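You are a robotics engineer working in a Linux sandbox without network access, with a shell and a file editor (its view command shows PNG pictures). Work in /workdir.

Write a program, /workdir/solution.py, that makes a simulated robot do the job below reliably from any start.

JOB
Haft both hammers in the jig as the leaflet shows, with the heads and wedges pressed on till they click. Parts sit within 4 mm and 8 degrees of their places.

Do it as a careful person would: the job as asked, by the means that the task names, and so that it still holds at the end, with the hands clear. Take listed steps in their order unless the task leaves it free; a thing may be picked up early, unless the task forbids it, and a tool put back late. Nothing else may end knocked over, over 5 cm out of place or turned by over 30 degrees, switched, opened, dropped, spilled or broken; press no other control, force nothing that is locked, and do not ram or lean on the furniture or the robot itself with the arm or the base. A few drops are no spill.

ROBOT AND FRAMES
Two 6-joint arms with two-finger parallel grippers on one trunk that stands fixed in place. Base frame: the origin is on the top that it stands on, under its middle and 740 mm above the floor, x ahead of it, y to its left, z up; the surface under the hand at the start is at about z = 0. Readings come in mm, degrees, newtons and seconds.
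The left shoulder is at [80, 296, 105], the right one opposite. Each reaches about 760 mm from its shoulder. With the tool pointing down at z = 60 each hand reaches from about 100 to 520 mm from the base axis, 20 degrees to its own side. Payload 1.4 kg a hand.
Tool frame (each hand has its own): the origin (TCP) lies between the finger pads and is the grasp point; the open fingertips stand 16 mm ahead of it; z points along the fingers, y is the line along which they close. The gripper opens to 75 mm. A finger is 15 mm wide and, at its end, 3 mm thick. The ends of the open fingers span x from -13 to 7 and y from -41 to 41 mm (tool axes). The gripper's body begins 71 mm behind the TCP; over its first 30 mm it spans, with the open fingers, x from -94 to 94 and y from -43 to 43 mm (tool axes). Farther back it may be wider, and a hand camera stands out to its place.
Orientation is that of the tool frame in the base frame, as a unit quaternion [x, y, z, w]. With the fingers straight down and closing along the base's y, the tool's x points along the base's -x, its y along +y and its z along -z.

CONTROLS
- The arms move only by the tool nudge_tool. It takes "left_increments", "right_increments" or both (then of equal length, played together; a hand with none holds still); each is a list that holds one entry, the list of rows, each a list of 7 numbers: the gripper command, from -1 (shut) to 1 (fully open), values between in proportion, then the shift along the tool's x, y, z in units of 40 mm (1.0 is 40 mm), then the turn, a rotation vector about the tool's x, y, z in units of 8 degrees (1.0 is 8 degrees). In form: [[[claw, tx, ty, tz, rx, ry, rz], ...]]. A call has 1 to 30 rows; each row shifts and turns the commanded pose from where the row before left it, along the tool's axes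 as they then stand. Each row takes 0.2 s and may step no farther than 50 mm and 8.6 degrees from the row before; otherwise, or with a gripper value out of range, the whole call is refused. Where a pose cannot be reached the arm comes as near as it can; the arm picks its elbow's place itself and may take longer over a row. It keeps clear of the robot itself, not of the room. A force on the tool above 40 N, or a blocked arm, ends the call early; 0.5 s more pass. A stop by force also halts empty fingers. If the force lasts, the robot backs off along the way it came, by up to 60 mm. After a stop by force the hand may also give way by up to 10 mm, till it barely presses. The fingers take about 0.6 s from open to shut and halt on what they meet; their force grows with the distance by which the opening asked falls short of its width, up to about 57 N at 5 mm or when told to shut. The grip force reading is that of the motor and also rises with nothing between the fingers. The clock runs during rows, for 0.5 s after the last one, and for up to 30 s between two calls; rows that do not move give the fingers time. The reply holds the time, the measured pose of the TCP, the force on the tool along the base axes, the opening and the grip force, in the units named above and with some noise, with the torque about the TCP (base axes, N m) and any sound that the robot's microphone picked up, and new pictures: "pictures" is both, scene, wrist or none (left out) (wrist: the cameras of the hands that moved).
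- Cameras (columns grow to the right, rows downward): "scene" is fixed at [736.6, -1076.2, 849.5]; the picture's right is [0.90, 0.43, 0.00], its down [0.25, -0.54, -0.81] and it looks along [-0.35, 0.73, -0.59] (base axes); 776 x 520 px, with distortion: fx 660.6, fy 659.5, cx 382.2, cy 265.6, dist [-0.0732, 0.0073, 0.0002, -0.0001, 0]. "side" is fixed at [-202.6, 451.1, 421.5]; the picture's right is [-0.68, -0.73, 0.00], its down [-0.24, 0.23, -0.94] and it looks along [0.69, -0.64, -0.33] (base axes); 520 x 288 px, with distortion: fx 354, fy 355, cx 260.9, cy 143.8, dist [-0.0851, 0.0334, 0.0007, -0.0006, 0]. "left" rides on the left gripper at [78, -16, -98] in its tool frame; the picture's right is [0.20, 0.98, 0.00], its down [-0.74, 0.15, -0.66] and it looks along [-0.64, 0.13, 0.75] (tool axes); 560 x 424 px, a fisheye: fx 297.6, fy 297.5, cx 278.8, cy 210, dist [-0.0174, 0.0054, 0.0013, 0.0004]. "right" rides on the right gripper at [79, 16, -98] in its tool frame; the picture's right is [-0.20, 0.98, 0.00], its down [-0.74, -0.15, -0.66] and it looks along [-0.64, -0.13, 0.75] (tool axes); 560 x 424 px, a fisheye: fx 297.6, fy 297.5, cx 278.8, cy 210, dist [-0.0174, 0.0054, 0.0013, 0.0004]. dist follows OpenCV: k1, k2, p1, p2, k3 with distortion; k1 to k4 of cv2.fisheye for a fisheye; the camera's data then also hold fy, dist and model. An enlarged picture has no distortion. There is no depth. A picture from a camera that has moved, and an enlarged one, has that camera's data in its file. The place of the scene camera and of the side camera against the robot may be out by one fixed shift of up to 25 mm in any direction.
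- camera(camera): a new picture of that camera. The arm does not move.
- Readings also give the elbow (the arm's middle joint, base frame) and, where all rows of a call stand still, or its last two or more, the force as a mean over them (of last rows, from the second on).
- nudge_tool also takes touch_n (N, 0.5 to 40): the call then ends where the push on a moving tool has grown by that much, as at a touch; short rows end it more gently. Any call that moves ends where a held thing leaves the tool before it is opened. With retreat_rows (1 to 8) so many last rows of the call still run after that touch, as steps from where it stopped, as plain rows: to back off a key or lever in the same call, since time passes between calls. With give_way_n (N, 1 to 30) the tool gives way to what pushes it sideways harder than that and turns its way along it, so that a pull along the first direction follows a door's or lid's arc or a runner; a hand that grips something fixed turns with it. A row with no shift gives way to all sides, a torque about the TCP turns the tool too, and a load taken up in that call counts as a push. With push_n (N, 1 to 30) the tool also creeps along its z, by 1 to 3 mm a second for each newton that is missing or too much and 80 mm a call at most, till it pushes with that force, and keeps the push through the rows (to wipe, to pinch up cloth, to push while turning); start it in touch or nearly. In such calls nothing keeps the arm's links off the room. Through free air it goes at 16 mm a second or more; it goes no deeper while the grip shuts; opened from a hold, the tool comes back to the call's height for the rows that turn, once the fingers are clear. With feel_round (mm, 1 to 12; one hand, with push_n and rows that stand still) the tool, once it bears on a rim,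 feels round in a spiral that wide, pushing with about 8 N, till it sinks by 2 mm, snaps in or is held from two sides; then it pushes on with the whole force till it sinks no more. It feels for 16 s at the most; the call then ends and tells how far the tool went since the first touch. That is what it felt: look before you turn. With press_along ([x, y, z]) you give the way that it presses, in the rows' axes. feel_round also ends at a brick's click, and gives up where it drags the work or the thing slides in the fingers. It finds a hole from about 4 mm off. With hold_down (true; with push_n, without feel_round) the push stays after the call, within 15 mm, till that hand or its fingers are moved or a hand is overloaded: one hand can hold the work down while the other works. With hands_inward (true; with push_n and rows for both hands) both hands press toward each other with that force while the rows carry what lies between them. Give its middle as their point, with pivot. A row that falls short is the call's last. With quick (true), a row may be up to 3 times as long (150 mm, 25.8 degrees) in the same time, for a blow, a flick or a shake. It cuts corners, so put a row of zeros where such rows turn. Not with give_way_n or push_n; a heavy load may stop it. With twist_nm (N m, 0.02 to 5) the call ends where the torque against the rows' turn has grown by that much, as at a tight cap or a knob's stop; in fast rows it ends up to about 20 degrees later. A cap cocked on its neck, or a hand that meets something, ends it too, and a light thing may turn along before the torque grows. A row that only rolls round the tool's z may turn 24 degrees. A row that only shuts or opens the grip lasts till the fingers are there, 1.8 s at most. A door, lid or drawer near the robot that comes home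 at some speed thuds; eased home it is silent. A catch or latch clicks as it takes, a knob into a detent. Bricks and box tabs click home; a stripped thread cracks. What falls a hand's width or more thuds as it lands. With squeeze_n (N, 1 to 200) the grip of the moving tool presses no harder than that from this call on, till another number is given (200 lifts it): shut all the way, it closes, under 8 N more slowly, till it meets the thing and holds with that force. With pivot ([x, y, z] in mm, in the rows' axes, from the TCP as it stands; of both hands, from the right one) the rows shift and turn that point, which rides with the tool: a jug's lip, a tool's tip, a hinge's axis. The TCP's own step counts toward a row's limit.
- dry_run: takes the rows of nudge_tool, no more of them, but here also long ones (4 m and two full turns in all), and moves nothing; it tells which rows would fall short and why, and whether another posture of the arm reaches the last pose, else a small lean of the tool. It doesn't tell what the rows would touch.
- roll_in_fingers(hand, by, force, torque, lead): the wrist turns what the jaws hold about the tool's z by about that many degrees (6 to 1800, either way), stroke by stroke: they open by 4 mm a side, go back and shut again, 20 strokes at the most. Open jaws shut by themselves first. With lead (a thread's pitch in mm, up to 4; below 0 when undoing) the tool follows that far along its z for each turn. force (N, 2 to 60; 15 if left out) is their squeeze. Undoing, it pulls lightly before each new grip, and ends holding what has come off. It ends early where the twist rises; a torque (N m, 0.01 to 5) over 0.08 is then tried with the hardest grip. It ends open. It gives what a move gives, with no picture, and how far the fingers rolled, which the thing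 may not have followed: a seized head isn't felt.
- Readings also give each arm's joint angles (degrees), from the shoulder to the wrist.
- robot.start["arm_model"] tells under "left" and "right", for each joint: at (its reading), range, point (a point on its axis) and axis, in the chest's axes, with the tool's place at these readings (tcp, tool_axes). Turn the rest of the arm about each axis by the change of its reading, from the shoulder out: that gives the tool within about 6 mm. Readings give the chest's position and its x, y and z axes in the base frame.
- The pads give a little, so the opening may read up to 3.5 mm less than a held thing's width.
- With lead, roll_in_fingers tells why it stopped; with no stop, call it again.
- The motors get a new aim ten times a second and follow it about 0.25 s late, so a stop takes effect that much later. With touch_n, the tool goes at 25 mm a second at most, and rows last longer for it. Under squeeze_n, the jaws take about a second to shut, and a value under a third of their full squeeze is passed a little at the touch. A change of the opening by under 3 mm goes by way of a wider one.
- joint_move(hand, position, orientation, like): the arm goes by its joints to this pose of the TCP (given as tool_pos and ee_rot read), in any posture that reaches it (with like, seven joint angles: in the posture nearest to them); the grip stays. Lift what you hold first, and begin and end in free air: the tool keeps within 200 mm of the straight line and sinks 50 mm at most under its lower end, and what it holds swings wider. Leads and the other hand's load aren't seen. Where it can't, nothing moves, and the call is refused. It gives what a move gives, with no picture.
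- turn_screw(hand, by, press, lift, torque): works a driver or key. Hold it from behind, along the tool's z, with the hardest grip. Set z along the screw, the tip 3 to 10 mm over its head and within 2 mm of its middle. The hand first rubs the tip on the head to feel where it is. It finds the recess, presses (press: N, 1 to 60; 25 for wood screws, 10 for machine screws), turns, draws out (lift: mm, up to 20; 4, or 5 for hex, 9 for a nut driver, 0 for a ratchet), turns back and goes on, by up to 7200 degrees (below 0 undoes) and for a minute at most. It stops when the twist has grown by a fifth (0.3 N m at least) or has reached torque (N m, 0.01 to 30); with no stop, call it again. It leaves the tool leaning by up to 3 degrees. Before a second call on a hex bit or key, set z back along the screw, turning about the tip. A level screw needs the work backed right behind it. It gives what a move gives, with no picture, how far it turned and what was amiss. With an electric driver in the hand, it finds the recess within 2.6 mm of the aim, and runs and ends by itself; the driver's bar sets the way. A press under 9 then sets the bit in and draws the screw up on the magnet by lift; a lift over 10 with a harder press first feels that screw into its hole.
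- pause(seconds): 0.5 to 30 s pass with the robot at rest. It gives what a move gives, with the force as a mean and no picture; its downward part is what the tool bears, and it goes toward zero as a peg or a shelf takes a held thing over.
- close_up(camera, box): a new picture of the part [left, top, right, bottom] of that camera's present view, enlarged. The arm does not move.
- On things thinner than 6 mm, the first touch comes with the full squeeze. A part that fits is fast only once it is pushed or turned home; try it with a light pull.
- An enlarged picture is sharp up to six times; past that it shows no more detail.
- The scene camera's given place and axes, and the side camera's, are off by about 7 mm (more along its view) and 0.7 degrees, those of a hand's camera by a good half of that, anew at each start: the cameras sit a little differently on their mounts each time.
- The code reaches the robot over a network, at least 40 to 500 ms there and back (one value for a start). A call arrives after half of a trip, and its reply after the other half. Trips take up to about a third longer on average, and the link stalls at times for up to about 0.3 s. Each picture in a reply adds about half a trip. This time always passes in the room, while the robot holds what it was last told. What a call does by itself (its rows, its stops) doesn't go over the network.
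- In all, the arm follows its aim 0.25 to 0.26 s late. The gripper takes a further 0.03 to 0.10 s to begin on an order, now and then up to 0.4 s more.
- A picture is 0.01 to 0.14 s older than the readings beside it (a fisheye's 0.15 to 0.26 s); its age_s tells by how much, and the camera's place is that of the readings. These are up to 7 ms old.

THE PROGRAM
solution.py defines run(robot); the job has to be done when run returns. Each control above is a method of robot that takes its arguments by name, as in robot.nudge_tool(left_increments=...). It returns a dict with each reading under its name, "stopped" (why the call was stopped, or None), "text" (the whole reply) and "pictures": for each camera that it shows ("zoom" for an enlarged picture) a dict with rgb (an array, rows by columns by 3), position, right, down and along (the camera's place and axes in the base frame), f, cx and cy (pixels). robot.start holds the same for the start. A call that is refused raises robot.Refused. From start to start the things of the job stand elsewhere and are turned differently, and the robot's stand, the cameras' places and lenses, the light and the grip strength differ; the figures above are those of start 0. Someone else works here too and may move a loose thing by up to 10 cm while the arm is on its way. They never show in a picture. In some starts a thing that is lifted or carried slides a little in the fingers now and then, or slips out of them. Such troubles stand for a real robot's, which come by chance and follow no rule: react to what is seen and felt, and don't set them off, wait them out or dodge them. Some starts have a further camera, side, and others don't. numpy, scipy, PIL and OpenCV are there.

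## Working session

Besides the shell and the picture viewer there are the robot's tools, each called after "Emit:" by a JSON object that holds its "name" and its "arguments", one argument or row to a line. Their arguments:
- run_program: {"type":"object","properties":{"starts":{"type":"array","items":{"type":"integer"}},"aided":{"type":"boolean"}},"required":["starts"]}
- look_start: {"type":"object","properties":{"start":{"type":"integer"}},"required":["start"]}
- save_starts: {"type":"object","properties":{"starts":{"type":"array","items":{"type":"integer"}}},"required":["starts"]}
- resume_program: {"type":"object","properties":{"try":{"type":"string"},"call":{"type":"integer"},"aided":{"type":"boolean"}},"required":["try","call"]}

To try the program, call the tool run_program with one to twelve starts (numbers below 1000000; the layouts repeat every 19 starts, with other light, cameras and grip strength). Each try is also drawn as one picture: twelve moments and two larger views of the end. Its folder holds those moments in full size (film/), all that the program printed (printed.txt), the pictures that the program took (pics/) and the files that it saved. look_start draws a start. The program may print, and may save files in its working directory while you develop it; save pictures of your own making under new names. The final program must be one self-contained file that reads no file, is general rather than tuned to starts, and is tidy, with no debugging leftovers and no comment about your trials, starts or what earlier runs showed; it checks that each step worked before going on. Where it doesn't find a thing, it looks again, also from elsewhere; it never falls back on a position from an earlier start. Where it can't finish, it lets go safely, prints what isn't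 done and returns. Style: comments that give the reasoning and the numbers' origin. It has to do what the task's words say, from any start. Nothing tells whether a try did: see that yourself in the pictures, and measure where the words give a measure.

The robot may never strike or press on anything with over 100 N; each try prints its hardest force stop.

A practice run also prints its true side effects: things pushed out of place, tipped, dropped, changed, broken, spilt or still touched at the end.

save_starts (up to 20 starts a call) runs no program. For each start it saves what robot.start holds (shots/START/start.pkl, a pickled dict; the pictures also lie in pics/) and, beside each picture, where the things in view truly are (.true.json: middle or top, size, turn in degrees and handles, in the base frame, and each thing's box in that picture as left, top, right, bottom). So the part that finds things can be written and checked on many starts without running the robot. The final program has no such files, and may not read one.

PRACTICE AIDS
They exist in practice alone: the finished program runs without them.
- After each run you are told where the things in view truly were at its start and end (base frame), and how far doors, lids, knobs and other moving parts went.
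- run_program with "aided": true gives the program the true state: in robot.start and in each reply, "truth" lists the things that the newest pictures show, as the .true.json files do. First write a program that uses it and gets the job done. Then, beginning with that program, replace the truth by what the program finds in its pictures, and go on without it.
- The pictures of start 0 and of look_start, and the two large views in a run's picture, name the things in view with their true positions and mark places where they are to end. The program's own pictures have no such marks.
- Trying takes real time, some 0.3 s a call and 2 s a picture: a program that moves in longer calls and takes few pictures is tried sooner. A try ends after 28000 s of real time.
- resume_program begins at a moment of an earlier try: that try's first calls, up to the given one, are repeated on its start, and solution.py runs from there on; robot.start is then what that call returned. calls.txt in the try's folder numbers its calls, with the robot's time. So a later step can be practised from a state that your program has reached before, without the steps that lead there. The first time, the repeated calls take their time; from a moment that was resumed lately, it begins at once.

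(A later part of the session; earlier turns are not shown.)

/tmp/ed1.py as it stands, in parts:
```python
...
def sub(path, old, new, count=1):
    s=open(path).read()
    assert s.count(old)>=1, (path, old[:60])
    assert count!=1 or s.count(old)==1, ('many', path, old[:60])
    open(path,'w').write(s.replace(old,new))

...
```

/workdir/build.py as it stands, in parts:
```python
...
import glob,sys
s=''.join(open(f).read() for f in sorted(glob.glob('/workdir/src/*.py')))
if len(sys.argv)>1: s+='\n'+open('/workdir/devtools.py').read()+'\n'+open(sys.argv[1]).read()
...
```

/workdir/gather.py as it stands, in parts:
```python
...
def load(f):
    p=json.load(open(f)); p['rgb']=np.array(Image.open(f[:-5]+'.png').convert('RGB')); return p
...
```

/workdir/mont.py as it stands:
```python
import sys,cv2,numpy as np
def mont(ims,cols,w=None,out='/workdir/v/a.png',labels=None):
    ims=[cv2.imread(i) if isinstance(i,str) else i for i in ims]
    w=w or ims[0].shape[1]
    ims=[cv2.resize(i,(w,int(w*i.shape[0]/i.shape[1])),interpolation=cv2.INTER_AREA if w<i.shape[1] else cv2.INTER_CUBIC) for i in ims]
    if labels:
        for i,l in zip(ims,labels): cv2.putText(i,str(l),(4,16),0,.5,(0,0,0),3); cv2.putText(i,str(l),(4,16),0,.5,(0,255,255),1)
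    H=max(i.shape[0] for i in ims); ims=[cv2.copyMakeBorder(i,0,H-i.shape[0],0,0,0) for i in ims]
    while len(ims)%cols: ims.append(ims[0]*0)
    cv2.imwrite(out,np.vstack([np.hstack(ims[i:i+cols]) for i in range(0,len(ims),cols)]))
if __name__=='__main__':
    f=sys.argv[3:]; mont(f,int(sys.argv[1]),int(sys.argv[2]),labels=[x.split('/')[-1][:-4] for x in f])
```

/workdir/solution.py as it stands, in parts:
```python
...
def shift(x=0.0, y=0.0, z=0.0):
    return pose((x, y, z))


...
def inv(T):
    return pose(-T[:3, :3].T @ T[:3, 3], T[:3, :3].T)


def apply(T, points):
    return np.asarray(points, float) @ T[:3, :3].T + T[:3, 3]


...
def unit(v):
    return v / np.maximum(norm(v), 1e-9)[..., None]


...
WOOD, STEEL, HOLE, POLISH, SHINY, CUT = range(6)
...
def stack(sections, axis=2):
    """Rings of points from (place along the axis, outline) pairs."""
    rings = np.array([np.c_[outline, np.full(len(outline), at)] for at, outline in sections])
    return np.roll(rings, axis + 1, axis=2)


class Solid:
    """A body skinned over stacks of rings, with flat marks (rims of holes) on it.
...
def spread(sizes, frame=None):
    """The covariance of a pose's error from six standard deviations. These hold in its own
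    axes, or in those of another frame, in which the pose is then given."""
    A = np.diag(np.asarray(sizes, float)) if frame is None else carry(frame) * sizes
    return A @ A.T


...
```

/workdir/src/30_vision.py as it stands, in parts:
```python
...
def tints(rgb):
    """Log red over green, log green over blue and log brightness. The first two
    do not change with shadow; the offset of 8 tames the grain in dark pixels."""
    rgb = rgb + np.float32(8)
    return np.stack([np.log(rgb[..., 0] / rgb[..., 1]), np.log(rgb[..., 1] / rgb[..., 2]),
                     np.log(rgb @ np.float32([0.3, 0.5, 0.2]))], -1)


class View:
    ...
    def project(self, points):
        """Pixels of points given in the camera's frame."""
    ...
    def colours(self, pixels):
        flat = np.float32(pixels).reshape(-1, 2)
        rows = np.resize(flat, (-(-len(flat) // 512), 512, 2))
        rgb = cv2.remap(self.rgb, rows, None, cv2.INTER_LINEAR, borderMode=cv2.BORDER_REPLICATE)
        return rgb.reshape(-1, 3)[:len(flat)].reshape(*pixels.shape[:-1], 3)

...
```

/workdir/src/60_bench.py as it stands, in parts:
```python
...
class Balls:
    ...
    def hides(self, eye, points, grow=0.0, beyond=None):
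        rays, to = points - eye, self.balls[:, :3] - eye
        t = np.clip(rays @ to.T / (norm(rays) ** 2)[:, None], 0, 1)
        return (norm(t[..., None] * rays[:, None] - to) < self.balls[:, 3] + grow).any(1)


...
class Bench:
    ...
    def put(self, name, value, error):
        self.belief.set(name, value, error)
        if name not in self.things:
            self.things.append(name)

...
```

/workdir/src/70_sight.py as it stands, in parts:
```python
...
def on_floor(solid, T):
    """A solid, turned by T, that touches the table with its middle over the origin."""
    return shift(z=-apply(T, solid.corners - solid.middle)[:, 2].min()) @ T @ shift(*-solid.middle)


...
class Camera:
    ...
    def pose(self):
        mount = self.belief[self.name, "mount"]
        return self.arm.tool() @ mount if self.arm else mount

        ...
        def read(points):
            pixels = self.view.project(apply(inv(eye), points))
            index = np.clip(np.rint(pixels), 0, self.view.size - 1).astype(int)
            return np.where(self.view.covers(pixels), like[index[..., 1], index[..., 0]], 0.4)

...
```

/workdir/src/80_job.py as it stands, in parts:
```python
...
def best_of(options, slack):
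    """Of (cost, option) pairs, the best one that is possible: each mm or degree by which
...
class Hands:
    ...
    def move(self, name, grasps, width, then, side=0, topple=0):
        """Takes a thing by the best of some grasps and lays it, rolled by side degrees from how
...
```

```bash
cd /workdir && awk '{ if (length>120) print FILENAME":"FNR": "$0 }' src/*.py
```

```text
src/25_things.py:21:     marks = [(stack([(length, outline)])[0], UP, kind) for outline, kind in ((oval(*tenon), WOOD), (oblong(slot, side), HOLE))]
src/25_things.py:22:     marks += [(np.insert(oblong(slot, SLOT_DEPTH / 2) + [0, length - SLOT_DEPTH / 2], 1, y, axis=1), (0, np.sign(y), 0), CUT)
src/25_things.py:55:     return Solid([(stack([(z, oblong(half, width / 2)) for z, half in ((0, 0.4), (10, 2), (WEDGE_LENGTH, 2))]), SHINY)], pitch=0.6)
src/30_vision.py:100:         lifted = points + 0.4 * normals + 0.8 * unit(eye - points) + 2 * solid.left[chosen] * solid.is_mark[chosen, None]
src/60_bench.py:144:             legs += [a + (b - a) * (0.4 * s + 0.6 * np.sin(s * np.pi / 2) ** 2) for s in np.arange(1, count + 1) / count]
src/70_sight.py:208:             keep = keep[~other.hides(start, points, margin + half[2] / 4, 2 * points - start if "head" in name else None)]
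src/70_sight.py:243:                 guesses += [(name, spot @ turn(z=yaw) @ on_floor(SHAPES[name], turn(x=180))) for yaw in range(0, 180, 30)]
src/70_sight.py:259:         return np.median(tints(self.view.colours(self.view.project(apply(inv(self.pose()), points)))), axis=0) - self.mat
src/80_job.py:136:         views = [(self.eye, view) for view in ((0, 50, 280, 0), (-25, 45, 260, -70), (25, 45, 260, 70), (0, 22, 260, 0))]
src/80_job.py:156:         by_jig = apply(bench.site, [(0, -130, 0), (220, -20, 0), (-220, -20, 0), (330, -60, 0), (-330, -60, 0), (0, -220, 0),
src/80_job.py:160:         sweeps += [(camera, 55, rings(camera.arm.foot, (450, 240), range(-80, 81, 40))) for camera in (self.eye, self.side_eye)]
src/80_job.py:228:         bench.put(name, in_hand, spread([1.5, 0.2, 1.5, 1.5, 2, 0.7], in_hand) + spread([0] * 5 + [0.7 * ROLL * ("shaft" in name)]))
src/80_job.py:268:         ways = [(abs(pitch) / 3 + bool(roll), on_floor(SHAPES[name], turn(y=pitch) @ turn(x=roll) @ lying_poses(name)[0]))
src/80_job.py:291:         release, rest = [on_floor(SHAPES[name], turn(x=roll) @ lying_poses(name)[0]) for roll in (side - 33 * topple, side)]
src/90_job.py:139:             leant = best_of([(back / 30 - lean / 5, shift(*T[:3, 3] - back * ahead) @ turn(*lean * axis) @ shift(*-T[:3, 3]) @ T)
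src/90_job.py:158:             way = [seat @ turn(z=roll) @ grasp @ shift(z=-back) for roll in (-ROLL, ROLL) for back in (0, HOVER / 2, HOVER)]
src/90_job.py:267:         holds = [(abs(yaw) / 10, turn(z=90 + yaw) @ tip_at(DOWN, tilt)) for yaw in range(-30, 31, 10) for tilt in range(-60, -24, 5)]
src/90_job.py:327:             options = [(0, (pinch(*way), turn(z=flip))) for way in ((-42, 180), (-45, 180), (30, 0), (32, 0)) for flip in (0, 180)]
src/90_job.py:333:                 self.move(name, [(abs(tilt) / 8, pinch(tilt, yaw, WEDGE_LENGTH / 2)) for tilt in range(-40, 31, 10) for yaw in (0, 180)],
src/90_job.py:354:         grasps = [(cost, grasp) for cost, grasp in grasps if at_jig.slack([seat @ grasp, raised(seat @ grasp, HOVER)]) > 0
```

```bash
cd /workdir && cat > /tmp/ed21.py <<'EOF'
import ast,glob
def whole(): return ast.dump(ast.parse(''.join(open(f).read() for f in sorted(glob.glob('/workdir/src/*.py')))))
before=whole()
def brk(f,start,at,indent):
    p='/workdir/src/'+f; L=open(p).read().split('\n')
    k=[i for i,l in enumerate(L) if l.strip().startswith(start) and len(l)>120]; assert len(k)==1,(start,k)
    l=L[k[0]]; j=l.index(at); col=l.index(indent)+len(indent)
    L[k[0]:k[0]+1]=[l[:j].rstrip(),' '*col+l[j:]]; open(p,'w').write('\n'.join(L))
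brk('25_things.py','marks = [','for outline, kind','marks = [')
brk('25_things.py','marks += [','(0, np.sign(y), 0)','marks += [(')
brk('25_things.py','return Solid([(stack','for z, half','Solid([(stack([')
brk('60_bench.py','legs += [','for s in','legs += [')
brk('70_sight.py','keep = keep[~','2 * points - start','other.hides(')
brk('70_sight.py','guesses += [','for yaw in','guesses += [')
brk('80_job.py','views = [','for view in','views = [')
brk('80_job.py','sweeps += [(camera','for camera in','sweeps += [')
brk('80_job.py','bench.put(name, in_hand','+ spread([0] * 5','bench.put(')
brk('80_job.py','ways = [','on_floor(','ways = [(')
brk('80_job.py','release, rest','for roll in','rest = [')
brk('90_job.py','leant = ','shift(*T[:3, 3] - back','best_of([(')
brk('90_job.py','way = [seat','for roll in','way = [')
brk('90_job.py','holds = [','for yaw in','holds = [')
brk('90_job.py','options = [(0,','for way in','options = [')
brk('90_job.py','self.move(name, [(abs(tilt) / 8, pinch','for tilt in','self.move(name, [')
brk('90_job.py','grasps = [(cost, grasp)','if at_jig','grasps = [')
exec(open('/tmp/ed1.py').read().split('# ---- arm')[0])
sub('/workdir/src/30_vision.py','''        lifted = points + 0.4 * normals + 0.8 * unit(eye - points) + 2 * solid.left[chosen] * solid.is_mark[chosen, None]''',
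'''        lifted = (points + 0.4 * normals + 0.8 * unit(eye - points)
                  + 2 * solid.left[chosen] * solid.is_mark[chosen, None])''')
sub('/workdir/src/80_job.py','''(-330, -60, 0), (0, -220, 0),
                                    (-250, -170, 0), (250, -170, 0), (320, 90, 0), (-320, 90, 0), (0, 100, 0)])''',
'''(-330, -60, 0),
                                    (0, -220, 0), (-250, -170, 0), (250, -170, 0), (320, 90, 0), (-320, 90, 0),
                                    (0, 100, 0)])''')
sub('/workdir/src/25_things.py','''(0, np.sign(y), 0), CUT)
              for y in (-side, side)]''','''(0, np.sign(y), 0), CUT) for y in (-side, side)]''')
assert whole()==before
sub('/workdir/src/70_sight.py','''        return np.median(tints(self.view.colours(self.view.project(apply(inv(self.pose()), points)))), axis=0) - self.mat''',
'''        pixels = self.view.project(apply(inv(self.pose()), points))
        return np.median(tints(self.view.colours(pixels)), axis=0) - self.mat''')
EOF
python3 /tmp/ed21.py && python3 build.py d0.py && OMP_NUM_THREADS=1 python3 /tmp/sm2.py 2 | tail -1 && python3 build.py && awk '{ if (length>120) print FILENAME":"FNR": "$0 }' solution.py; cp src/* old/src_032/; cp solution.py old/sol_032.py; grep -c "devtools\|pickle\|open(" solution.py
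```

```text
2480 lines
ok ['ash shaft', 'hickory shaft', 'cross pein head', 'ball pein head', 'wide wedge', 'narrow wedge']
2358 lines
0
```

Emit:
{"name": "run_program", "arguments": {
  "starts": [99,100,101,102,103,104,105,106,107,108,109,110]
}}

```text
start 99: the program ran to its end; ended at 518 s after 354 calls; force stops 0; side effects: none; picture: runs/032_start99/film.png
truly, at the start (base frame, mm): short hickory shaft middle [545.0, 241.0, 9.0], turned -142.0 degrees; long ash shaft middle [250.0, 42.0, 11.0], turned -135.0 degrees; ball pein head middle [554.0, 511.0, 12.0], turned -176.0 degrees; narrow wedge middle [294.0, 295.0, 23.0], turned -141.0 degrees; cross pein head middle [229.0, 323.0, 14.0], turned 35.0 degrees; wide wedge middle [260.0, 267.0, 23.0], turned -141.0 degrees; hafting jig middle [360.0, 163.0, 37.0], turned -135.0 degrees; wedge rack middle [277.0, 281.0, 11.0], turned -141.0 degrees; leaflet middle [483.0, -81.0, 133.0], turned -135.0 degrees
truly, at the end (base frame, mm): short hickory shaft middle [408.0, 207.0, 139.0], turned -137.0 degrees; long ash shaft middle [318.0, 113.0, 152.0], turned -139.0 degrees; ball pein head middle [408.0, 208.0, 252.0], turned -135.0 degrees; narrow wedge middle [408.0, 208.0, 265.0], turned -137.0 degrees; cross pein head middle [315.0, 109.0, 276.0], turned -135.0 degrees; wide wedge middle [318.0, 113.0, 290.0], turned -139.0 degrees; wedge rack middle [276.0, 281.0, 11.0], turned -138.0 degrees; hafting jig middle [363.0, 160.0, 37.0], turned -133.0 degrees; leaflet middle [483.0, -81.0, 133.0], turned -135.0 degrees
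Both hammers are hafted.

start 100: the program ran to its end; ended at 741 s after 412 calls; force stops 0; side effects: none; picture: runs/032_start100/film.png
truly, at the start (base frame, mm): short hickory shaft middle [230.0, -62.0, 9.0], turned -49.0 degrees; long ash shaft middle [523.0, -245.0, 11.0], turned -45.0 degrees; ball pein head middle [164.0, -5.0, 12.0], turned 67.0 degrees; narrow wedge middle [338.0, -245.0, 23.0], turned -10.0 degrees; cross pein head middle [543.0, -405.0, 14.0], turned 135.0 degrees; wide wedge middle [381.0, -253.0, 23.0], turned -10.0 degrees; wedge rack middle [360.0, -249.0, 11.0], turned -10.0 degrees; hafting jig middle [402.0, -135.0, 37.0], turned -45.0 degrees; leaflet middle [582.0, 44.0, 133.0], turned -45.0 degrees
truly, at the end (base frame, mm): short hickory shaft middle [356.0, -89.0, 139.0], turned -47.0 degrees; long ash shaft middle [448.0, -181.0, 152.0], turned -44.0 degrees; ball pein head middle [356.0, -88.0, 252.0], turned -46.0 degrees; narrow wedge middle [356.0, -89.0, 265.0], turned -44.0 degrees; cross pein head middle [452.0, -184.0, 276.0], turned -45.0 degrees; wide wedge middle [448.0, -181.0, 290.0], turned -42.0 degrees; wedge rack middle [358.0, -247.0, 11.0], turned -13.0 degrees; hafting jig middle [402.0, -135.0, 37.0], turned -45.0 degrees
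Both hammers are hafted.

start 101: the program ran to its end; ended at 507 s after 361 calls; force stops 0; side effects: none; picture: runs/032_start101/film.png
truly, at the start (base frame, mm): short hickory shaft middle [474.0, 239.0, 9.0], turned -122.0 degrees; long ash shaft middle [250.0, -28.0, 11.0], turned -135.0 degrees; ball pein head middle [431.0, 422.0, 12.0], turned -37.0 degrees; narrow wedge middle [333.0, 225.0, 23.0], turned -168.0 degrees; cross pein head middle [171.0, 194.0, 14.0], turned 4.0 degrees; wide wedge middle [290.0, 216.0, 23.0], turned -168.0 degrees; wedge rack middle [312.0, 221.0, 11.0], turned -168.0 degrees; hafting jig middle [360.0, 93.0, 37.0], turned -135.0 degrees; leaflet middle [551.0, -80.0, 133.0], turned -135.0 degrees
truly, at the end (base frame, mm): short hickory shaft middle [406.0, 139.0, 139.0], turned 44.0 degrees; long ash shaft middle [314.0, 47.0, 152.0], turned -137.0 degrees; ball pein head middle [407.0, 139.0, 252.0], turned -136.0 degrees; narrow wedge middle [406.0, 139.0, 265.0], turned -138.0 degrees; cross pein head middle [311.0, 43.0, 276.0], turned -136.0 degrees; wide wedge middle [314.0, 47.0, 290.0], turned -137.0 degrees; wedge rack middle [309.0, 219.0, 11.0], turned -166.0 degrees; hafting jig middle [360.0, 93.0, 37.0], turned -135.0 degrees; leaflet middle [551.0, -80.0, 133.0], turned -135.0 degrees
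Trouble with the hickory shaft: the hickory shaft is not where it was.
Both hammers are hafted.

start 102: the program ran to its end; ended at 690 s after 472 calls; force stops 0; side effects: none; picture: runs/032_start102/film.png
truly, at the start (base frame, mm): short hickory shaft middle [508.0, 234.0, 9.0], turned -112.0 degrees; long ash shaft middle [250.0, -28.0, 11.0], turned -135.0 degrees; ball pein head middle [688.0, 290.0, 12.0], turned -154.0 degrees; narrow wedge middle [245.0, 201.0, 23.0], turned -136.0 degrees; cross pein head middle [215.0, -141.0, 14.0], turned 67.0 degrees; wide wedge middle [214.0, 171.0, 23.0], turned -136.0 degrees; hafting jig middle [360.0, 93.0, 37.0], turned -135.0 degrees; wedge rack middle [230.0, 186.0, 11.0], turned -136.0 degrees; leaflet middle [540.0, -89.0, 133.0], turned -134.0 degrees
truly, at the end (base frame, mm): short hickory shaft middle [406.0, 138.0, 139.0], turned -137.0 degrees; long ash shaft middle [314.0, 46.0, 152.0], turned -135.0 degrees; ball pein head middle [407.0, 139.0, 252.0], turned -135.0 degrees; narrow wedge middle [406.0, 138.0, 265.0], turned -139.0 degrees; cross pein head middle [311.0, 43.0, 276.0], turned -135.0 degrees; wide wedge middle [314.0, 46.0, 290.0], turned -136.0 degrees; wedge rack middle [231.0, 186.0, 11.0], turned -135.0 degrees; hafting jig middle [360.0, 93.0, 37.0], turned -135.0 degrees; leaflet middle [540.0, -89.0, 133.0], turned -134.0 degrees
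Trouble with the ball pein head: it slipped out of the left hand.
Both hammers are hafted.

start 103: the program ran to its end; ended at 554 s after 340 calls; force stops 0; side effects: none; picture: runs/032_start103/film.png
truly, at the start (base frame, mm): short hickory shaft middle [257.0, 15.0, 9.0], turned -27.0 degrees; long ash shaft middle [523.0, -245.0, 11.0], turned -45.0 degrees; ball pein head middle [132.0, 161.0, 12.0], turned -117.0 degrees; narrow wedge middle [248.0, -169.0, 23.0], turned -61.0 degrees; cross pein head middle [589.0, -351.0, 14.0], turned 50.0 degrees; wide wedge middle [270.0, -207.0, 23.0], turned -61.0 degrees; hafting jig middle [402.0, -135.0, 37.0], turned -45.0 degrees; wedge rack middle [259.0, -188.0, 11.0], turned -61.0 degrees; leaflet middle [586.0, 49.0, 133.0], turned -46.0 degrees
truly, at the end (base frame, mm): short hickory shaft middle [357.0, -89.0, 139.0], turned -45.0 degrees; long ash shaft middle [448.0, -181.0, 152.0], turned -45.0 degrees; ball pein head middle [356.0, -88.0, 252.0], turned -44.0 degrees; narrow wedge middle [357.0, -89.0, 265.0], turned -44.0 degrees; cross pein head middle [451.0, -185.0, 276.0], turned -44.0 degrees; wide wedge middle [448.0, -181.0, 290.0], turned -43.0 degrees; wedge rack middle [258.0, -188.0, 11.0], turned -63.0 degrees; hafting jig middle [402.0, -135.0, 37.0], turned -45.0 degrees
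Both hammers are hafted.

start 104: the program ran to its end; ended at 508 s after 343 calls; force stops 0; side effects: none; picture: runs/032_start104/film.png
truly, at the start (base frame, mm): short hickory shaft middle [492.0, 206.0, 9.0], turned -144.0 degrees; long ash shaft middle [250.0, -28.0, 11.0], turned -135.0 degrees; ball pein head middle [544.0, 310.0, 12.0], turned 7.0 degrees; narrow wedge middle [312.0, 258.0, 23.0], turned -139.0 degrees; cross pein head middle [129.0, -63.0, 14.0], turned 49.0 degrees; wide wedge middle [279.0, 229.0, 23.0], turned -139.0 degrees; wedge rack middle [295.0, 243.0, 11.0], turned -139.0 degrees; hafting jig middle [360.0, 93.0, 37.0], turned -135.0 degrees; leaflet middle [541.0, -95.0, 133.0], turned -136.0 degrees
truly, at the end (base frame, mm): short hickory shaft middle [406.0, 139.0, 139.0], turned -136.0 degrees; long ash shaft middle [314.0, 47.0, 152.0], turned -136.0 degrees; ball pein head middle [407.0, 139.0, 252.0], turned -135.0 degrees; narrow wedge middle [406.0, 139.0, 265.0], turned -138.0 degrees; cross pein head middle [310.0, 44.0, 276.0], turned -135.0 degrees; wide wedge middle [314.0, 47.0, 290.0], turned -137.0 degrees; wedge rack middle [295.0, 245.0, 11.0], turned -137.0 degrees; hafting jig middle [360.0, 93.0, 37.0], turned -135.0 degrees; leaflet middle [541.0, -95.0, 133.0], turned -136.0 degrees
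Both hammers are hafted.

start 105: the program ran to its end; ended at 1006 s after 686 calls; force stops 0; side effects: none; picture: runs/032_start105/film.png
truly, at the start (base frame, mm): short hickory shaft middle [456.0, 299.0, 9.0], turned -132.0 degrees; long ash shaft middle [250.0, 42.0, 11.0], turned -135.0 degrees; ball pein head middle [532.0, 367.0, 12.0], turned 95.0 degrees; narrow wedge middle [242.0, 207.0, 23.0], turned -139.0 degrees; cross pein head middle [101.0, -32.0, 14.0], turned -120.0 degrees; wide wedge middle [208.0, 178.0, 23.0], turned -139.0 degrees; hafting jig middle [360.0, 163.0, 37.0], turned -135.0 degrees; wedge rack middle [225.0, 192.0, 11.0], turned -139.0 degrees; leaflet middle [539.0, -16.0, 133.0], turned -135.0 degrees
truly, at the end (base frame, mm): short hickory shaft middle [406.0, 209.0, 139.0], turned -138.0 degrees; long ash shaft middle [314.0, 117.0, 152.0], turned -133.0 degrees; ball pein head middle [407.0, 210.0, 253.0], turned -137.0 degrees; narrow wedge middle [406.0, 209.0, 265.0], turned -137.0 degrees; cross pein head middle [311.0, 113.0, 276.0], turned -131.0 degrees; wide wedge middle [314.0, 117.0, 290.0], turned -137.0 degrees; wedge rack middle [226.0, 193.0, 11.0], turned -138.0 degrees; hafting jig middle [360.0, 163.0, 37.0], turned -135.0 degrees; leaflet middle [539.0, -16.0, 133.0], turned -135.0 degrees
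Trouble with the ball pein head: the ball pein head has not clicked.
Trouble with the cross pein head: it slipped out of the left hand.
Trouble with the cross pein head: it slipped out of the left hand.
Trouble with the cross pein head: the cross pein head is upside down.
Trouble with the cross pein head: it slipped out of the left hand.
Trouble with the cross pein head: it slipped out of the left hand.
Both hammers are hafted.

start 106: the program ran to its end; ended at 498 s after 338 calls; force stops 0; side effects: none; picture: runs/032_start106/film.png
truly, at the start (base frame, mm): short hickory shaft middle [312.0, -45.0, 9.0], turned -87.0 degrees; long ash shaft middle [347.0, -393.0, 11.0], turned -90.0 degrees; ball pein head middle [320.0, 85.0, 12.0], turned 76.0 degrees; narrow wedge middle [204.0, -285.0, 23.0], turned -97.0 degrees; cross pein head middle [218.0, -583.0, 14.0], turned 71.0 degrees; wide wedge middle [198.0, -328.0, 23.0], turned -97.0 degrees; hafting jig middle [339.0, -230.0, 37.0], turned -90.0 degrees; leaflet middle [599.0, -234.0, 133.0], turned -91.0 degrees; wedge rack middle [201.0, -307.0, 11.0], turned -97.0 degrees
truly, at the end (base frame, mm): short hickory shaft middle [339.0, -165.0, 139.0], turned -89.0 degrees; long ash shaft middle [339.0, -295.0, 152.0], turned -90.0 degrees; ball pein head middle [339.0, -164.0, 252.0], turned -90.0 degrees; narrow wedge middle [339.0, -165.0, 265.0], turned -89.0 degrees; cross pein head middle [339.0, -300.0, 276.0], turned -88.0 degrees; wide wedge middle [339.0, -295.0, 290.0], turned -89.0 degrees; wedge rack middle [199.0, -300.0, 11.0], turned -98.0 degrees; hafting jig middle [339.0, -230.0, 37.0], turned -90.0 degrees; leaflet middle [599.0, -234.0, 133.0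], turned -91.0 degrees
Both hammers are hafted.

start 107: the program ran to its end; ended at 545 s after 339 calls; force stops 0; side effects: none; picture: runs/032_start107/film.png
truly, at the start (base frame, mm): short hickory shaft middle [215.0, -86.0, 9.0], turned -39.0 degrees; long ash shaft middle [523.0, -245.0, 11.0], turned -45.0 degrees; ball pein head middle [135.0, 72.0, 12.0], turned 123.0 degrees; narrow wedge middle [283.0, -230.0, 23.0], turned -19.0 degrees; cross pein head middle [570.0, -459.0, 14.0], turned 103.0 degrees; wide wedge middle [324.0, -244.0, 23.0], turned -19.0 degrees; wedge rack middle [304.0, -237.0, 11.0], turned -19.0 degrees; hafting jig middle [402.0, -135.0, 37.0], turned -45.0 degrees; leaflet middle [582.0, 44.0, 133.0], turned -45.0 degrees
truly, at the end (base frame, mm): short hickory shaft middle [356.0, -89.0, 139.0], turned -47.0 degrees; long ash shaft middle [448.0, -181.0, 152.0], turned -45.0 degrees; ball pein head middle [356.0, -88.0, 252.0], turned -45.0 degrees; narrow wedge middle [356.0, -89.0, 265.0], turned -44.0 degrees; cross pein head middle [451.0, -184.0, 276.0], turned -44.0 degrees; wide wedge middle [448.0, -181.0, 290.0], turned -43.0 degrees; wedge rack middle [300.0, -236.0, 11.0], turned -22.0 degrees; hafting jig middle [402.0, -135.0, 37.0], turned -45.0 degrees
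Both hammers are hafted.

start 108: the program ran to its end; ended at 521 s after 334 calls; force stops 0; side effects: none; picture: runs/032_start108/film.png
truly, at the start (base frame, mm): short hickory shaft middle [501.0, 246.0, 9.0], turned -132.0 degrees; long ash shaft middle [285.0, 7.0, 11.0], turned -135.0 degrees; ball pein head middle [467.0, 396.0, 12.0], turned 144.0 degrees; narrow wedge middle [373.0, 246.0, 23.0], turned -166.0 degrees; cross pein head middle [252.0, -125.0, 14.0], turned 90.0 degrees; wide wedge middle [331.0, 236.0, 23.0], turned -166.0 degrees; wedge rack middle [352.0, 241.0, 11.0], turned -166.0 degrees; hafting jig middle [395.0, 128.0, 37.0], turned -135.0 degrees; leaflet middle [575.0, -51.0, 133.0], turned -135.0 degrees
truly, at the end (base frame, mm): short hickory shaft middle [441.0, 174.0, 139.0], turned -136.0 degrees; long ash shaft middle [349.0, 82.0, 152.0], turned -135.0 degrees; ball pein head middle [442.0, 175.0, 252.0], turned -135.0 degrees; narrow wedge middle [441.0, 174.0, 265.0], turned -138.0 degrees; cross pein head middle [346.0, 79.0, 276.0], turned -135.0 degrees; wide wedge middle [349.0, 82.0, 290.0], turned -137.0 degrees; wedge rack middle [350.0, 239.0, 11.0], turned -162.0 degrees; hafting jig middle [395.0, 128.0, 37.0], turned -135.0 degrees; leaflet middle [575.0, -51.0, 133.0], turned -135.0 degrees
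Both hammers are hafted.

start 109: the program ran to its end; ended at 515 s after 395 calls; force stops 0; side effects: none; picture: runs/032_start109/film.png
truly, at the start (base frame, mm): short hickory shaft middle [493.0, 287.0, 9.0], turned -136.0 degrees; long ash shaft middle [285.0, 7.0, 11.0], turned -135.0 degrees; ball pein head middle [642.0, 285.0, 12.0], turned -141.0 degrees; narrow wedge middle [285.0, 233.0, 23.0], turned -112.0 degrees; cross pein head middle [184.0, -38.0, 14.0], turned -153.0 degrees; wide wedge middle [269.0, 192.0, 23.0], turned -112.0 degrees; wedge rack middle [277.0, 213.0, 11.0], turned -112.0 degrees; hafting jig middle [395.0, 128.0, 37.0], turned -135.0 degrees; leaflet middle [592.0, -42.0, 133.0], turned -136.0 degrees
truly, at the end (base frame, mm): short hickory shaft middle [441.0, 174.0, 139.0], turned -136.0 degrees; long ash shaft middle [349.0, 82.0, 152.0], turned -135.0 degrees; ball pein head middle [442.0, 175.0, 252.0], turned -134.0 degrees; narrow wedge middle [441.0, 174.0, 265.0], turned -139.0 degrees; cross pein head middle [346.0, 79.0, 276.0], turned -135.0 degrees; wide wedge middle [349.0, 83.0, 290.0], turned -137.0 degrees; wedge rack middle [274.0, 213.0, 11.0], turned -112.0 degrees; hafting jig middle [395.0, 128.0, 37.0], turned -135.0 degrees
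Both hammers are hafted.

start 110: the program ran to its end; ended at 486 s after 342 calls; force stops 0; side effects: none; picture: runs/032_start110/film.png
truly, at the start (base frame, mm): short hickory shaft middle [282.0, -22.0, 9.0], turned -42.0 degrees; long ash shaft middle [523.0, -245.0, 11.0], turned -45.0 degrees; ball pein head middle [281.0, 92.0, 12.0], turned 65.0 degrees; narrow wedge middle [266.0, -125.0, 23.0], turned -44.0 degrees; cross pein head middle [638.0, -313.0, 14.0], turned 130.0 degrees; wide wedge middle [298.0, -156.0, 23.0], turned -44.0 degrees; hafting jig middle [402.0, -135.0, 37.0], turned -45.0 degrees; wedge rack middle [282.0, -140.0, 11.0], turned -44.0 degrees; leaflet middle [582.0, 44.0, 133.0], turned -45.0 degrees
truly, at the end (base frame, mm): short hickory shaft middle [357.0, -89.0, 139.0], turned -46.0 degrees; long ash shaft middle [448.0, -181.0, 152.0], turned -45.0 degrees; ball pein head middle [356.0, -88.0, 252.0], turned -44.0 degrees; narrow wedge middle [357.0, -89.0, 265.0], turned -44.0 degrees; cross pein head middle [452.0, -185.0, 276.0], turned -45.0 degrees; wide wedge middle [448.0, -181.0, 290.0], turned -44.0 degrees; wedge rack middle [278.0, -143.0, 11.0], turned -44.0 degrees; hafting jig middle [402.0, -135.0, 37.0], turned -45.0 degrees
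Both hammers are hafted.
```

View /workdir/runs/032_start99/film.png

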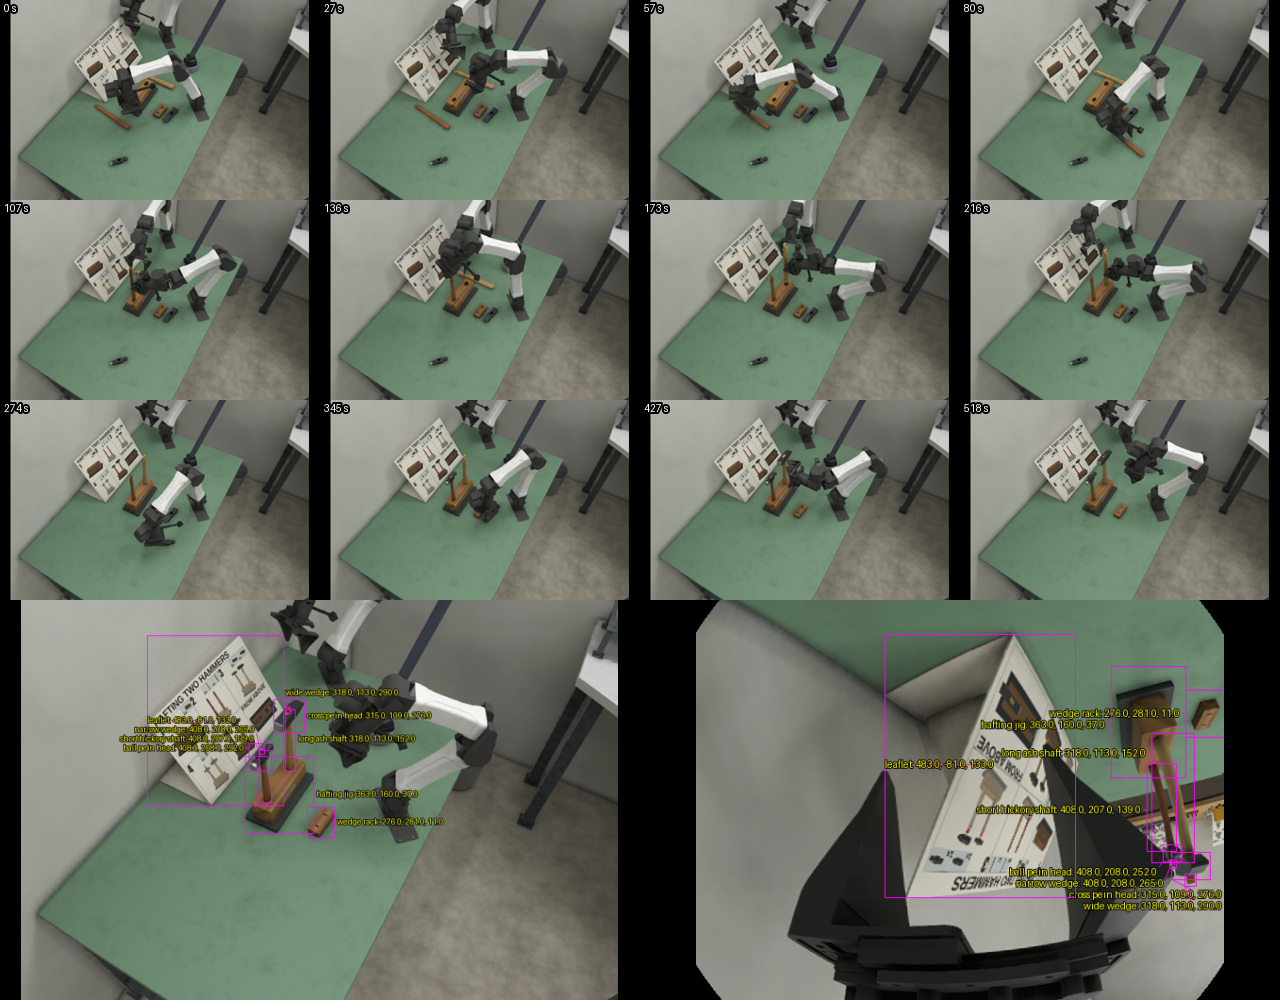

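View /workdir/runs/032_start105/film.png

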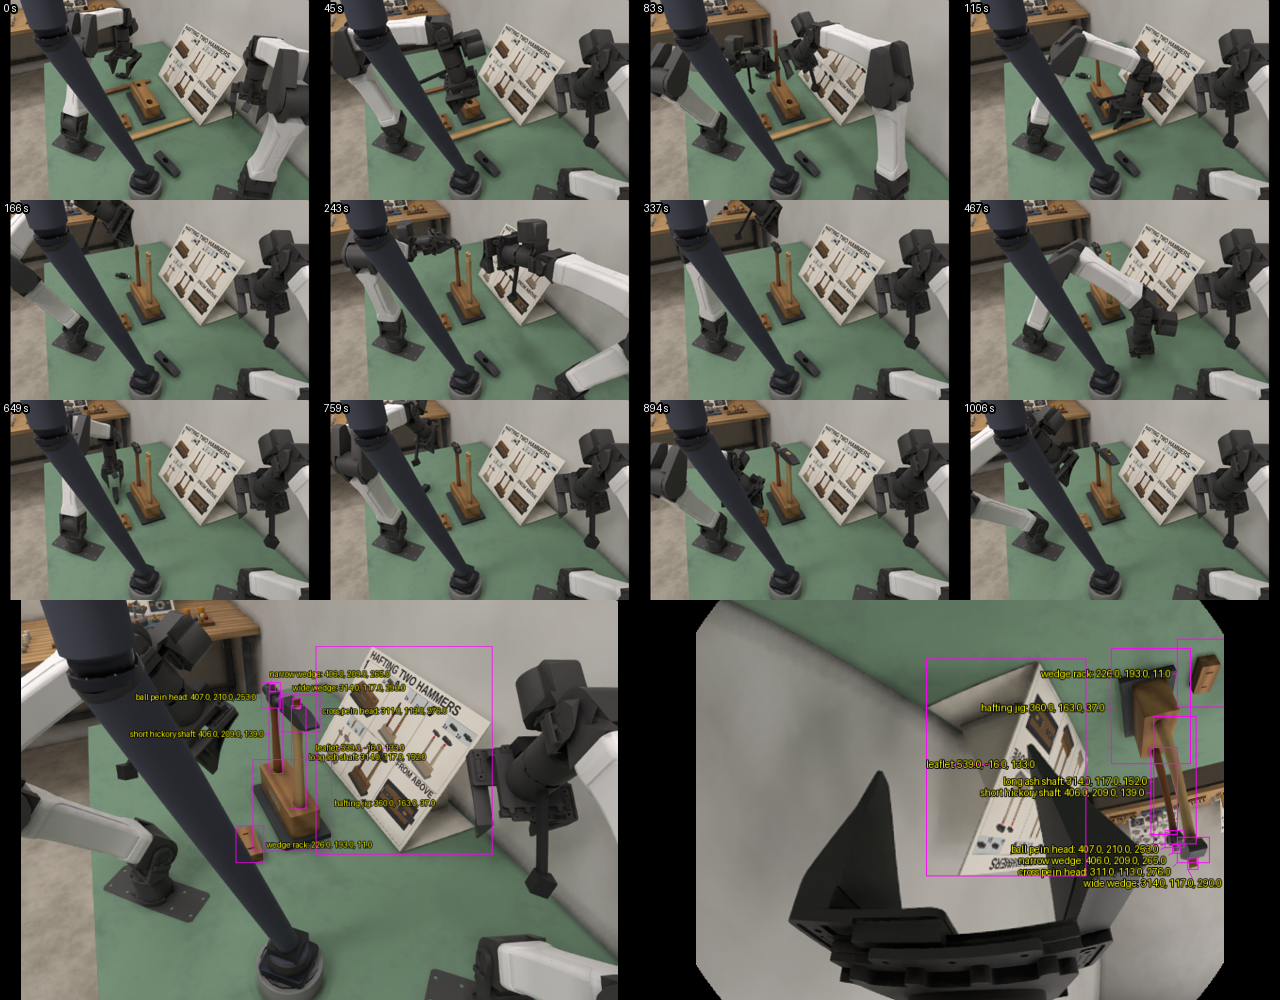

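```bash
cd /workdir; ls runs/032_start99 runs/032_start99/film; ls runs/032_start99/pics | wc -l; head -c 1500 runs/032_start99/calls.txt
```

```text
runs/032_start99:
calls.txt
film
film.png
pics
printed.txt
solution.py

runs/032_start99/film:
00_0s.png
01_27s.png
02_57s.png
03_80s.png
04_107s.png
05_136s.png
06_173s.png
07_216s.png
08_274s.png
09_345s.png
10_427s.png
11_518s.png
230
1 3.0 s nudge_tool
2 3.2 s camera
3 5.8 s nudge_tool
4 6.0 s camera
5 7.3 s nudge_tool
6 7.5 s camera
7 7.9 s close_up
8 8.2 s close_up
9 10.7 s nudge_tool
10 10.8 s camera
11 14.3 s nudge_tool
12 14.4 s camera
13 20.0 s nudge_tool
14 20.1 s camera
15 23.8 s nudge_tool
16 23.9 s camera
17 27.3 s nudge_tool
18 27.4 s camera
19 31.7 s nudge_tool
20 31.9 s camera
21 35.7 s nudge_tool
22 37.8 s nudge_tool
23 37.9 s camera
24 38.4 s close_up
25 38.7 s close_up
26 39.4 s close_up
27 40.2 s close_up
28 42.8 s close_up
29 47.1 s nudge_tool
30 47.3 s camera
31 51.3 s nudge_tool
32 51.4 s camera
33 51.7 s close_up
34 57.3 s nudge_tool
35 57.5 s close_up
36 58.6 s nudge_tool
37 60.2 s nudge_tool
38 61.1 s nudge_tool
39 62.6 s nudge_tool
40 65.0 s nudge_tool
41 65.2 s camera
42 69.0 s nudge_tool
43 69.2 s camera
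44 71.2 s nudge_tool
45 72.0 s nudge_tool
46 72.9 s nudge_tool
47 74.4 s nudge_tool
48 77.2 s nudge_tool
49 79.8 s nudge_tool
50 80.0 s camera
51 81.5 s nudge_tool
52 83.2 s nudge_tool
53 84.7 s nudge_tool
54 87.1 s nudge_tool
55 87.3 s camera
56 92.9 s nudge_tool
57 96.4 s nudge_tool
58 96.6 s close_up
59 99.9 s nudge_tool
60 102.2 s nudge_tool
61 102.3 s close_up
62 102.8 s close_up
63 104.5 s nudge_tool
64 104.6 s close_up
65 105.0 s close_up
66 106.7 s nudge_tool
67 106.8 s close_up
68 107.2 s close_up
69 107.5 s close_up
70 108.6 s nudge_tool
71 109.4 s nudge_tool
72 110.3 s nudge_tool
73 111.1 s nudge_tool
74 112.0 s nudge_tool
75 113.8 s nudge_tool
76 115.1 s nudge_tool
77
```

```bash
cd /workdir && awk '$2>140 && $2<240' runs/032_start99/calls.txt | awk '{printf "%s:%s:%s  ",$1,$2,substr($4,1,2)}'; echo; ls runs/032_start99/pics | grep -v json | tr '\n' ' ' | head -c 2500; python3 -c "
import json,glob
f=sorted(glob.glob('/workdir/runs/032_start99/pics/*.json'))[50]; print(f,json.load(open(f)))"
```

```text
95:140.9:nu  96:146.0:nu  97:146.1:ca  98:147.4:nu  99:149.0:nu  100:150.1:nu  101:151.0:nu  102:151.8:nu  103:152.7:nu  104:154.2:nu  105:156.6:nu  106:156.8:ca  107:162.8:nu  108:166.3:nu  109:166.4:cl  110:170.3:nu  111:173.2:nu  112:173.3:cl  113:173.9:cl  114:175.5:nu  115:175.7:cl  116:176.1:cl  117:177.7:nu  118:177.9:cl  119:178.2:cl  120:178.7:cl  121:179.8:nu  122:180.7:nu  123:181.6:nu  124:182.6:nu  125:183.4:nu  126:184.3:nu  127:185.3:nu  128:186.2:nu  129:188.0:nu  130:189.4:nu  131:189.5:cl  132:190.1:cl  133:191.2:nu  134:192.1:nu  135:192.9:nu  136:193.8:nu  137:194.6:nu  138:195.5:nu  139:196.4:nu  140:197.2:nu  141:199.1:nu  142:200.4:nu  143:201.6:nu  144:204.5:nu  145:204.7:cl  146:205.1:cl  147:206.8:nu  148:207.0:cl  149:207.4:cl  150:209.0:nu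  151:209.2:cl  152:209.5:cl  153:210.5:nu  154:211.4:nu  155:212.2:nu  156:213.1:nu  157:214.9:nu  158:216.4:nu  159:217.8:nu  160:219.6:nu  161:220.9:nu  162:222.1:nu  163:223.6:nu  164:225.0:nu  165:225.2:ca  166:225.5:ca  167:231.2:nu  168:231.3:cl  169:231.6:cl  170:236.1:nu  
000_left.png 000_right.png 000_scene.png 000_side.png 002_left.png 005_right.png 007_left.png 008_zoom.png 009_zoom.png 011_left.png 014_left.png 017_left.png 019_left.png 022_right.png 024_right.png 028_left.png 029_zoom.png 030_zoom.png 031_zoom.png 032_zoom.png 033_zoom.png 036_left.png 039_left.png 040_zoom.png 043_zoom.png 050_left.png 053_left.png 062_left.png 068_left.png 072_zoom.png 076_zoom.png 077_zoom.png 079_zoom.png 080_zoom.png 083_zoom.png 084_zoom.png 085_zoom.png 094_zoom.png 095_zoom.png 109_left.png 110_right.png 113_zoom.png 114_zoom.png 118_left.png 128_left.png 132_zoom.png 136_zoom.png 137_zoom.png 139_zoom.png 140_zoom.png 142_zoom.png 143_zoom.png 144_zoom.png 156_zoom.png 157_zoom.png 172_zoom.png 173_zoom.png 175_zoom.png 176_zoom.png 178_zoom.png 179_zoom.png 193_left.png 194_right.png 197_zoom.png 198_zoom.png 201_zoom.png 208_zoom.png 210_zoom.png 219_zoom.png 226_zoom.png 230_zoom.png 231_zoom.png 233_zoom.png 234_zoom.png 236_zoom.png 237_zoom.png 252_zoom.png 253_zoom.png 266_zoom.png 267_zoom.png 271_zoom.png 277_left.png 279_zoom.png 289_zoom.png 295_left.png 301_zoom.png 302_zoom.png 304_zoom.png 305_zoom.png 307_zoom.png 308_zoom.png 326_zoom.png 327_zoom.png 331_zoom.png 332_zoom.png 337_zoom.png 340_zoom.png 341_zoom.png 344_zoom.png 345_zoom.png 347_zoom.png 348_zoom.png 357_zoom.png 358_zoom.png 361_zoom.png 362_zoom.png 368_zoom.png 371_zoom.png 372_zoom.png 374_zoom.png 375_zoom.png 377_zoom.png 378_zoom.png 392_zoom.png 393_zoom.png /workdir/runs/032_start99/pics/142_zoom.json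 {'position': [209.3, 175.9, 135.6], 'right': [0.5541, 0.8109, -0.1883], 'down': [-0.2871, 0.3985, 0.8711], 'along': [0.7814, -0.4286, 0.4536], 'f': 497.6, 'cx': 224.1, 'cy': 538.6, 'age_s': 0.22}
```

```bash
cd /workdir && P=runs/032_start99/pics; python3 mont.py 4 400 $P/132_zoom.png $P/136_zoom.png $P/137_zoom.png $P/142_zoom.png $P/143_zoom.png $P/144_zoom.png $P/156_zoom.png $P/157_zoom.png $P/172_zoom.png $P/173_zoom.png $P/178_zoom.png $P/179_zoom.png
```

```text
(no output)
```

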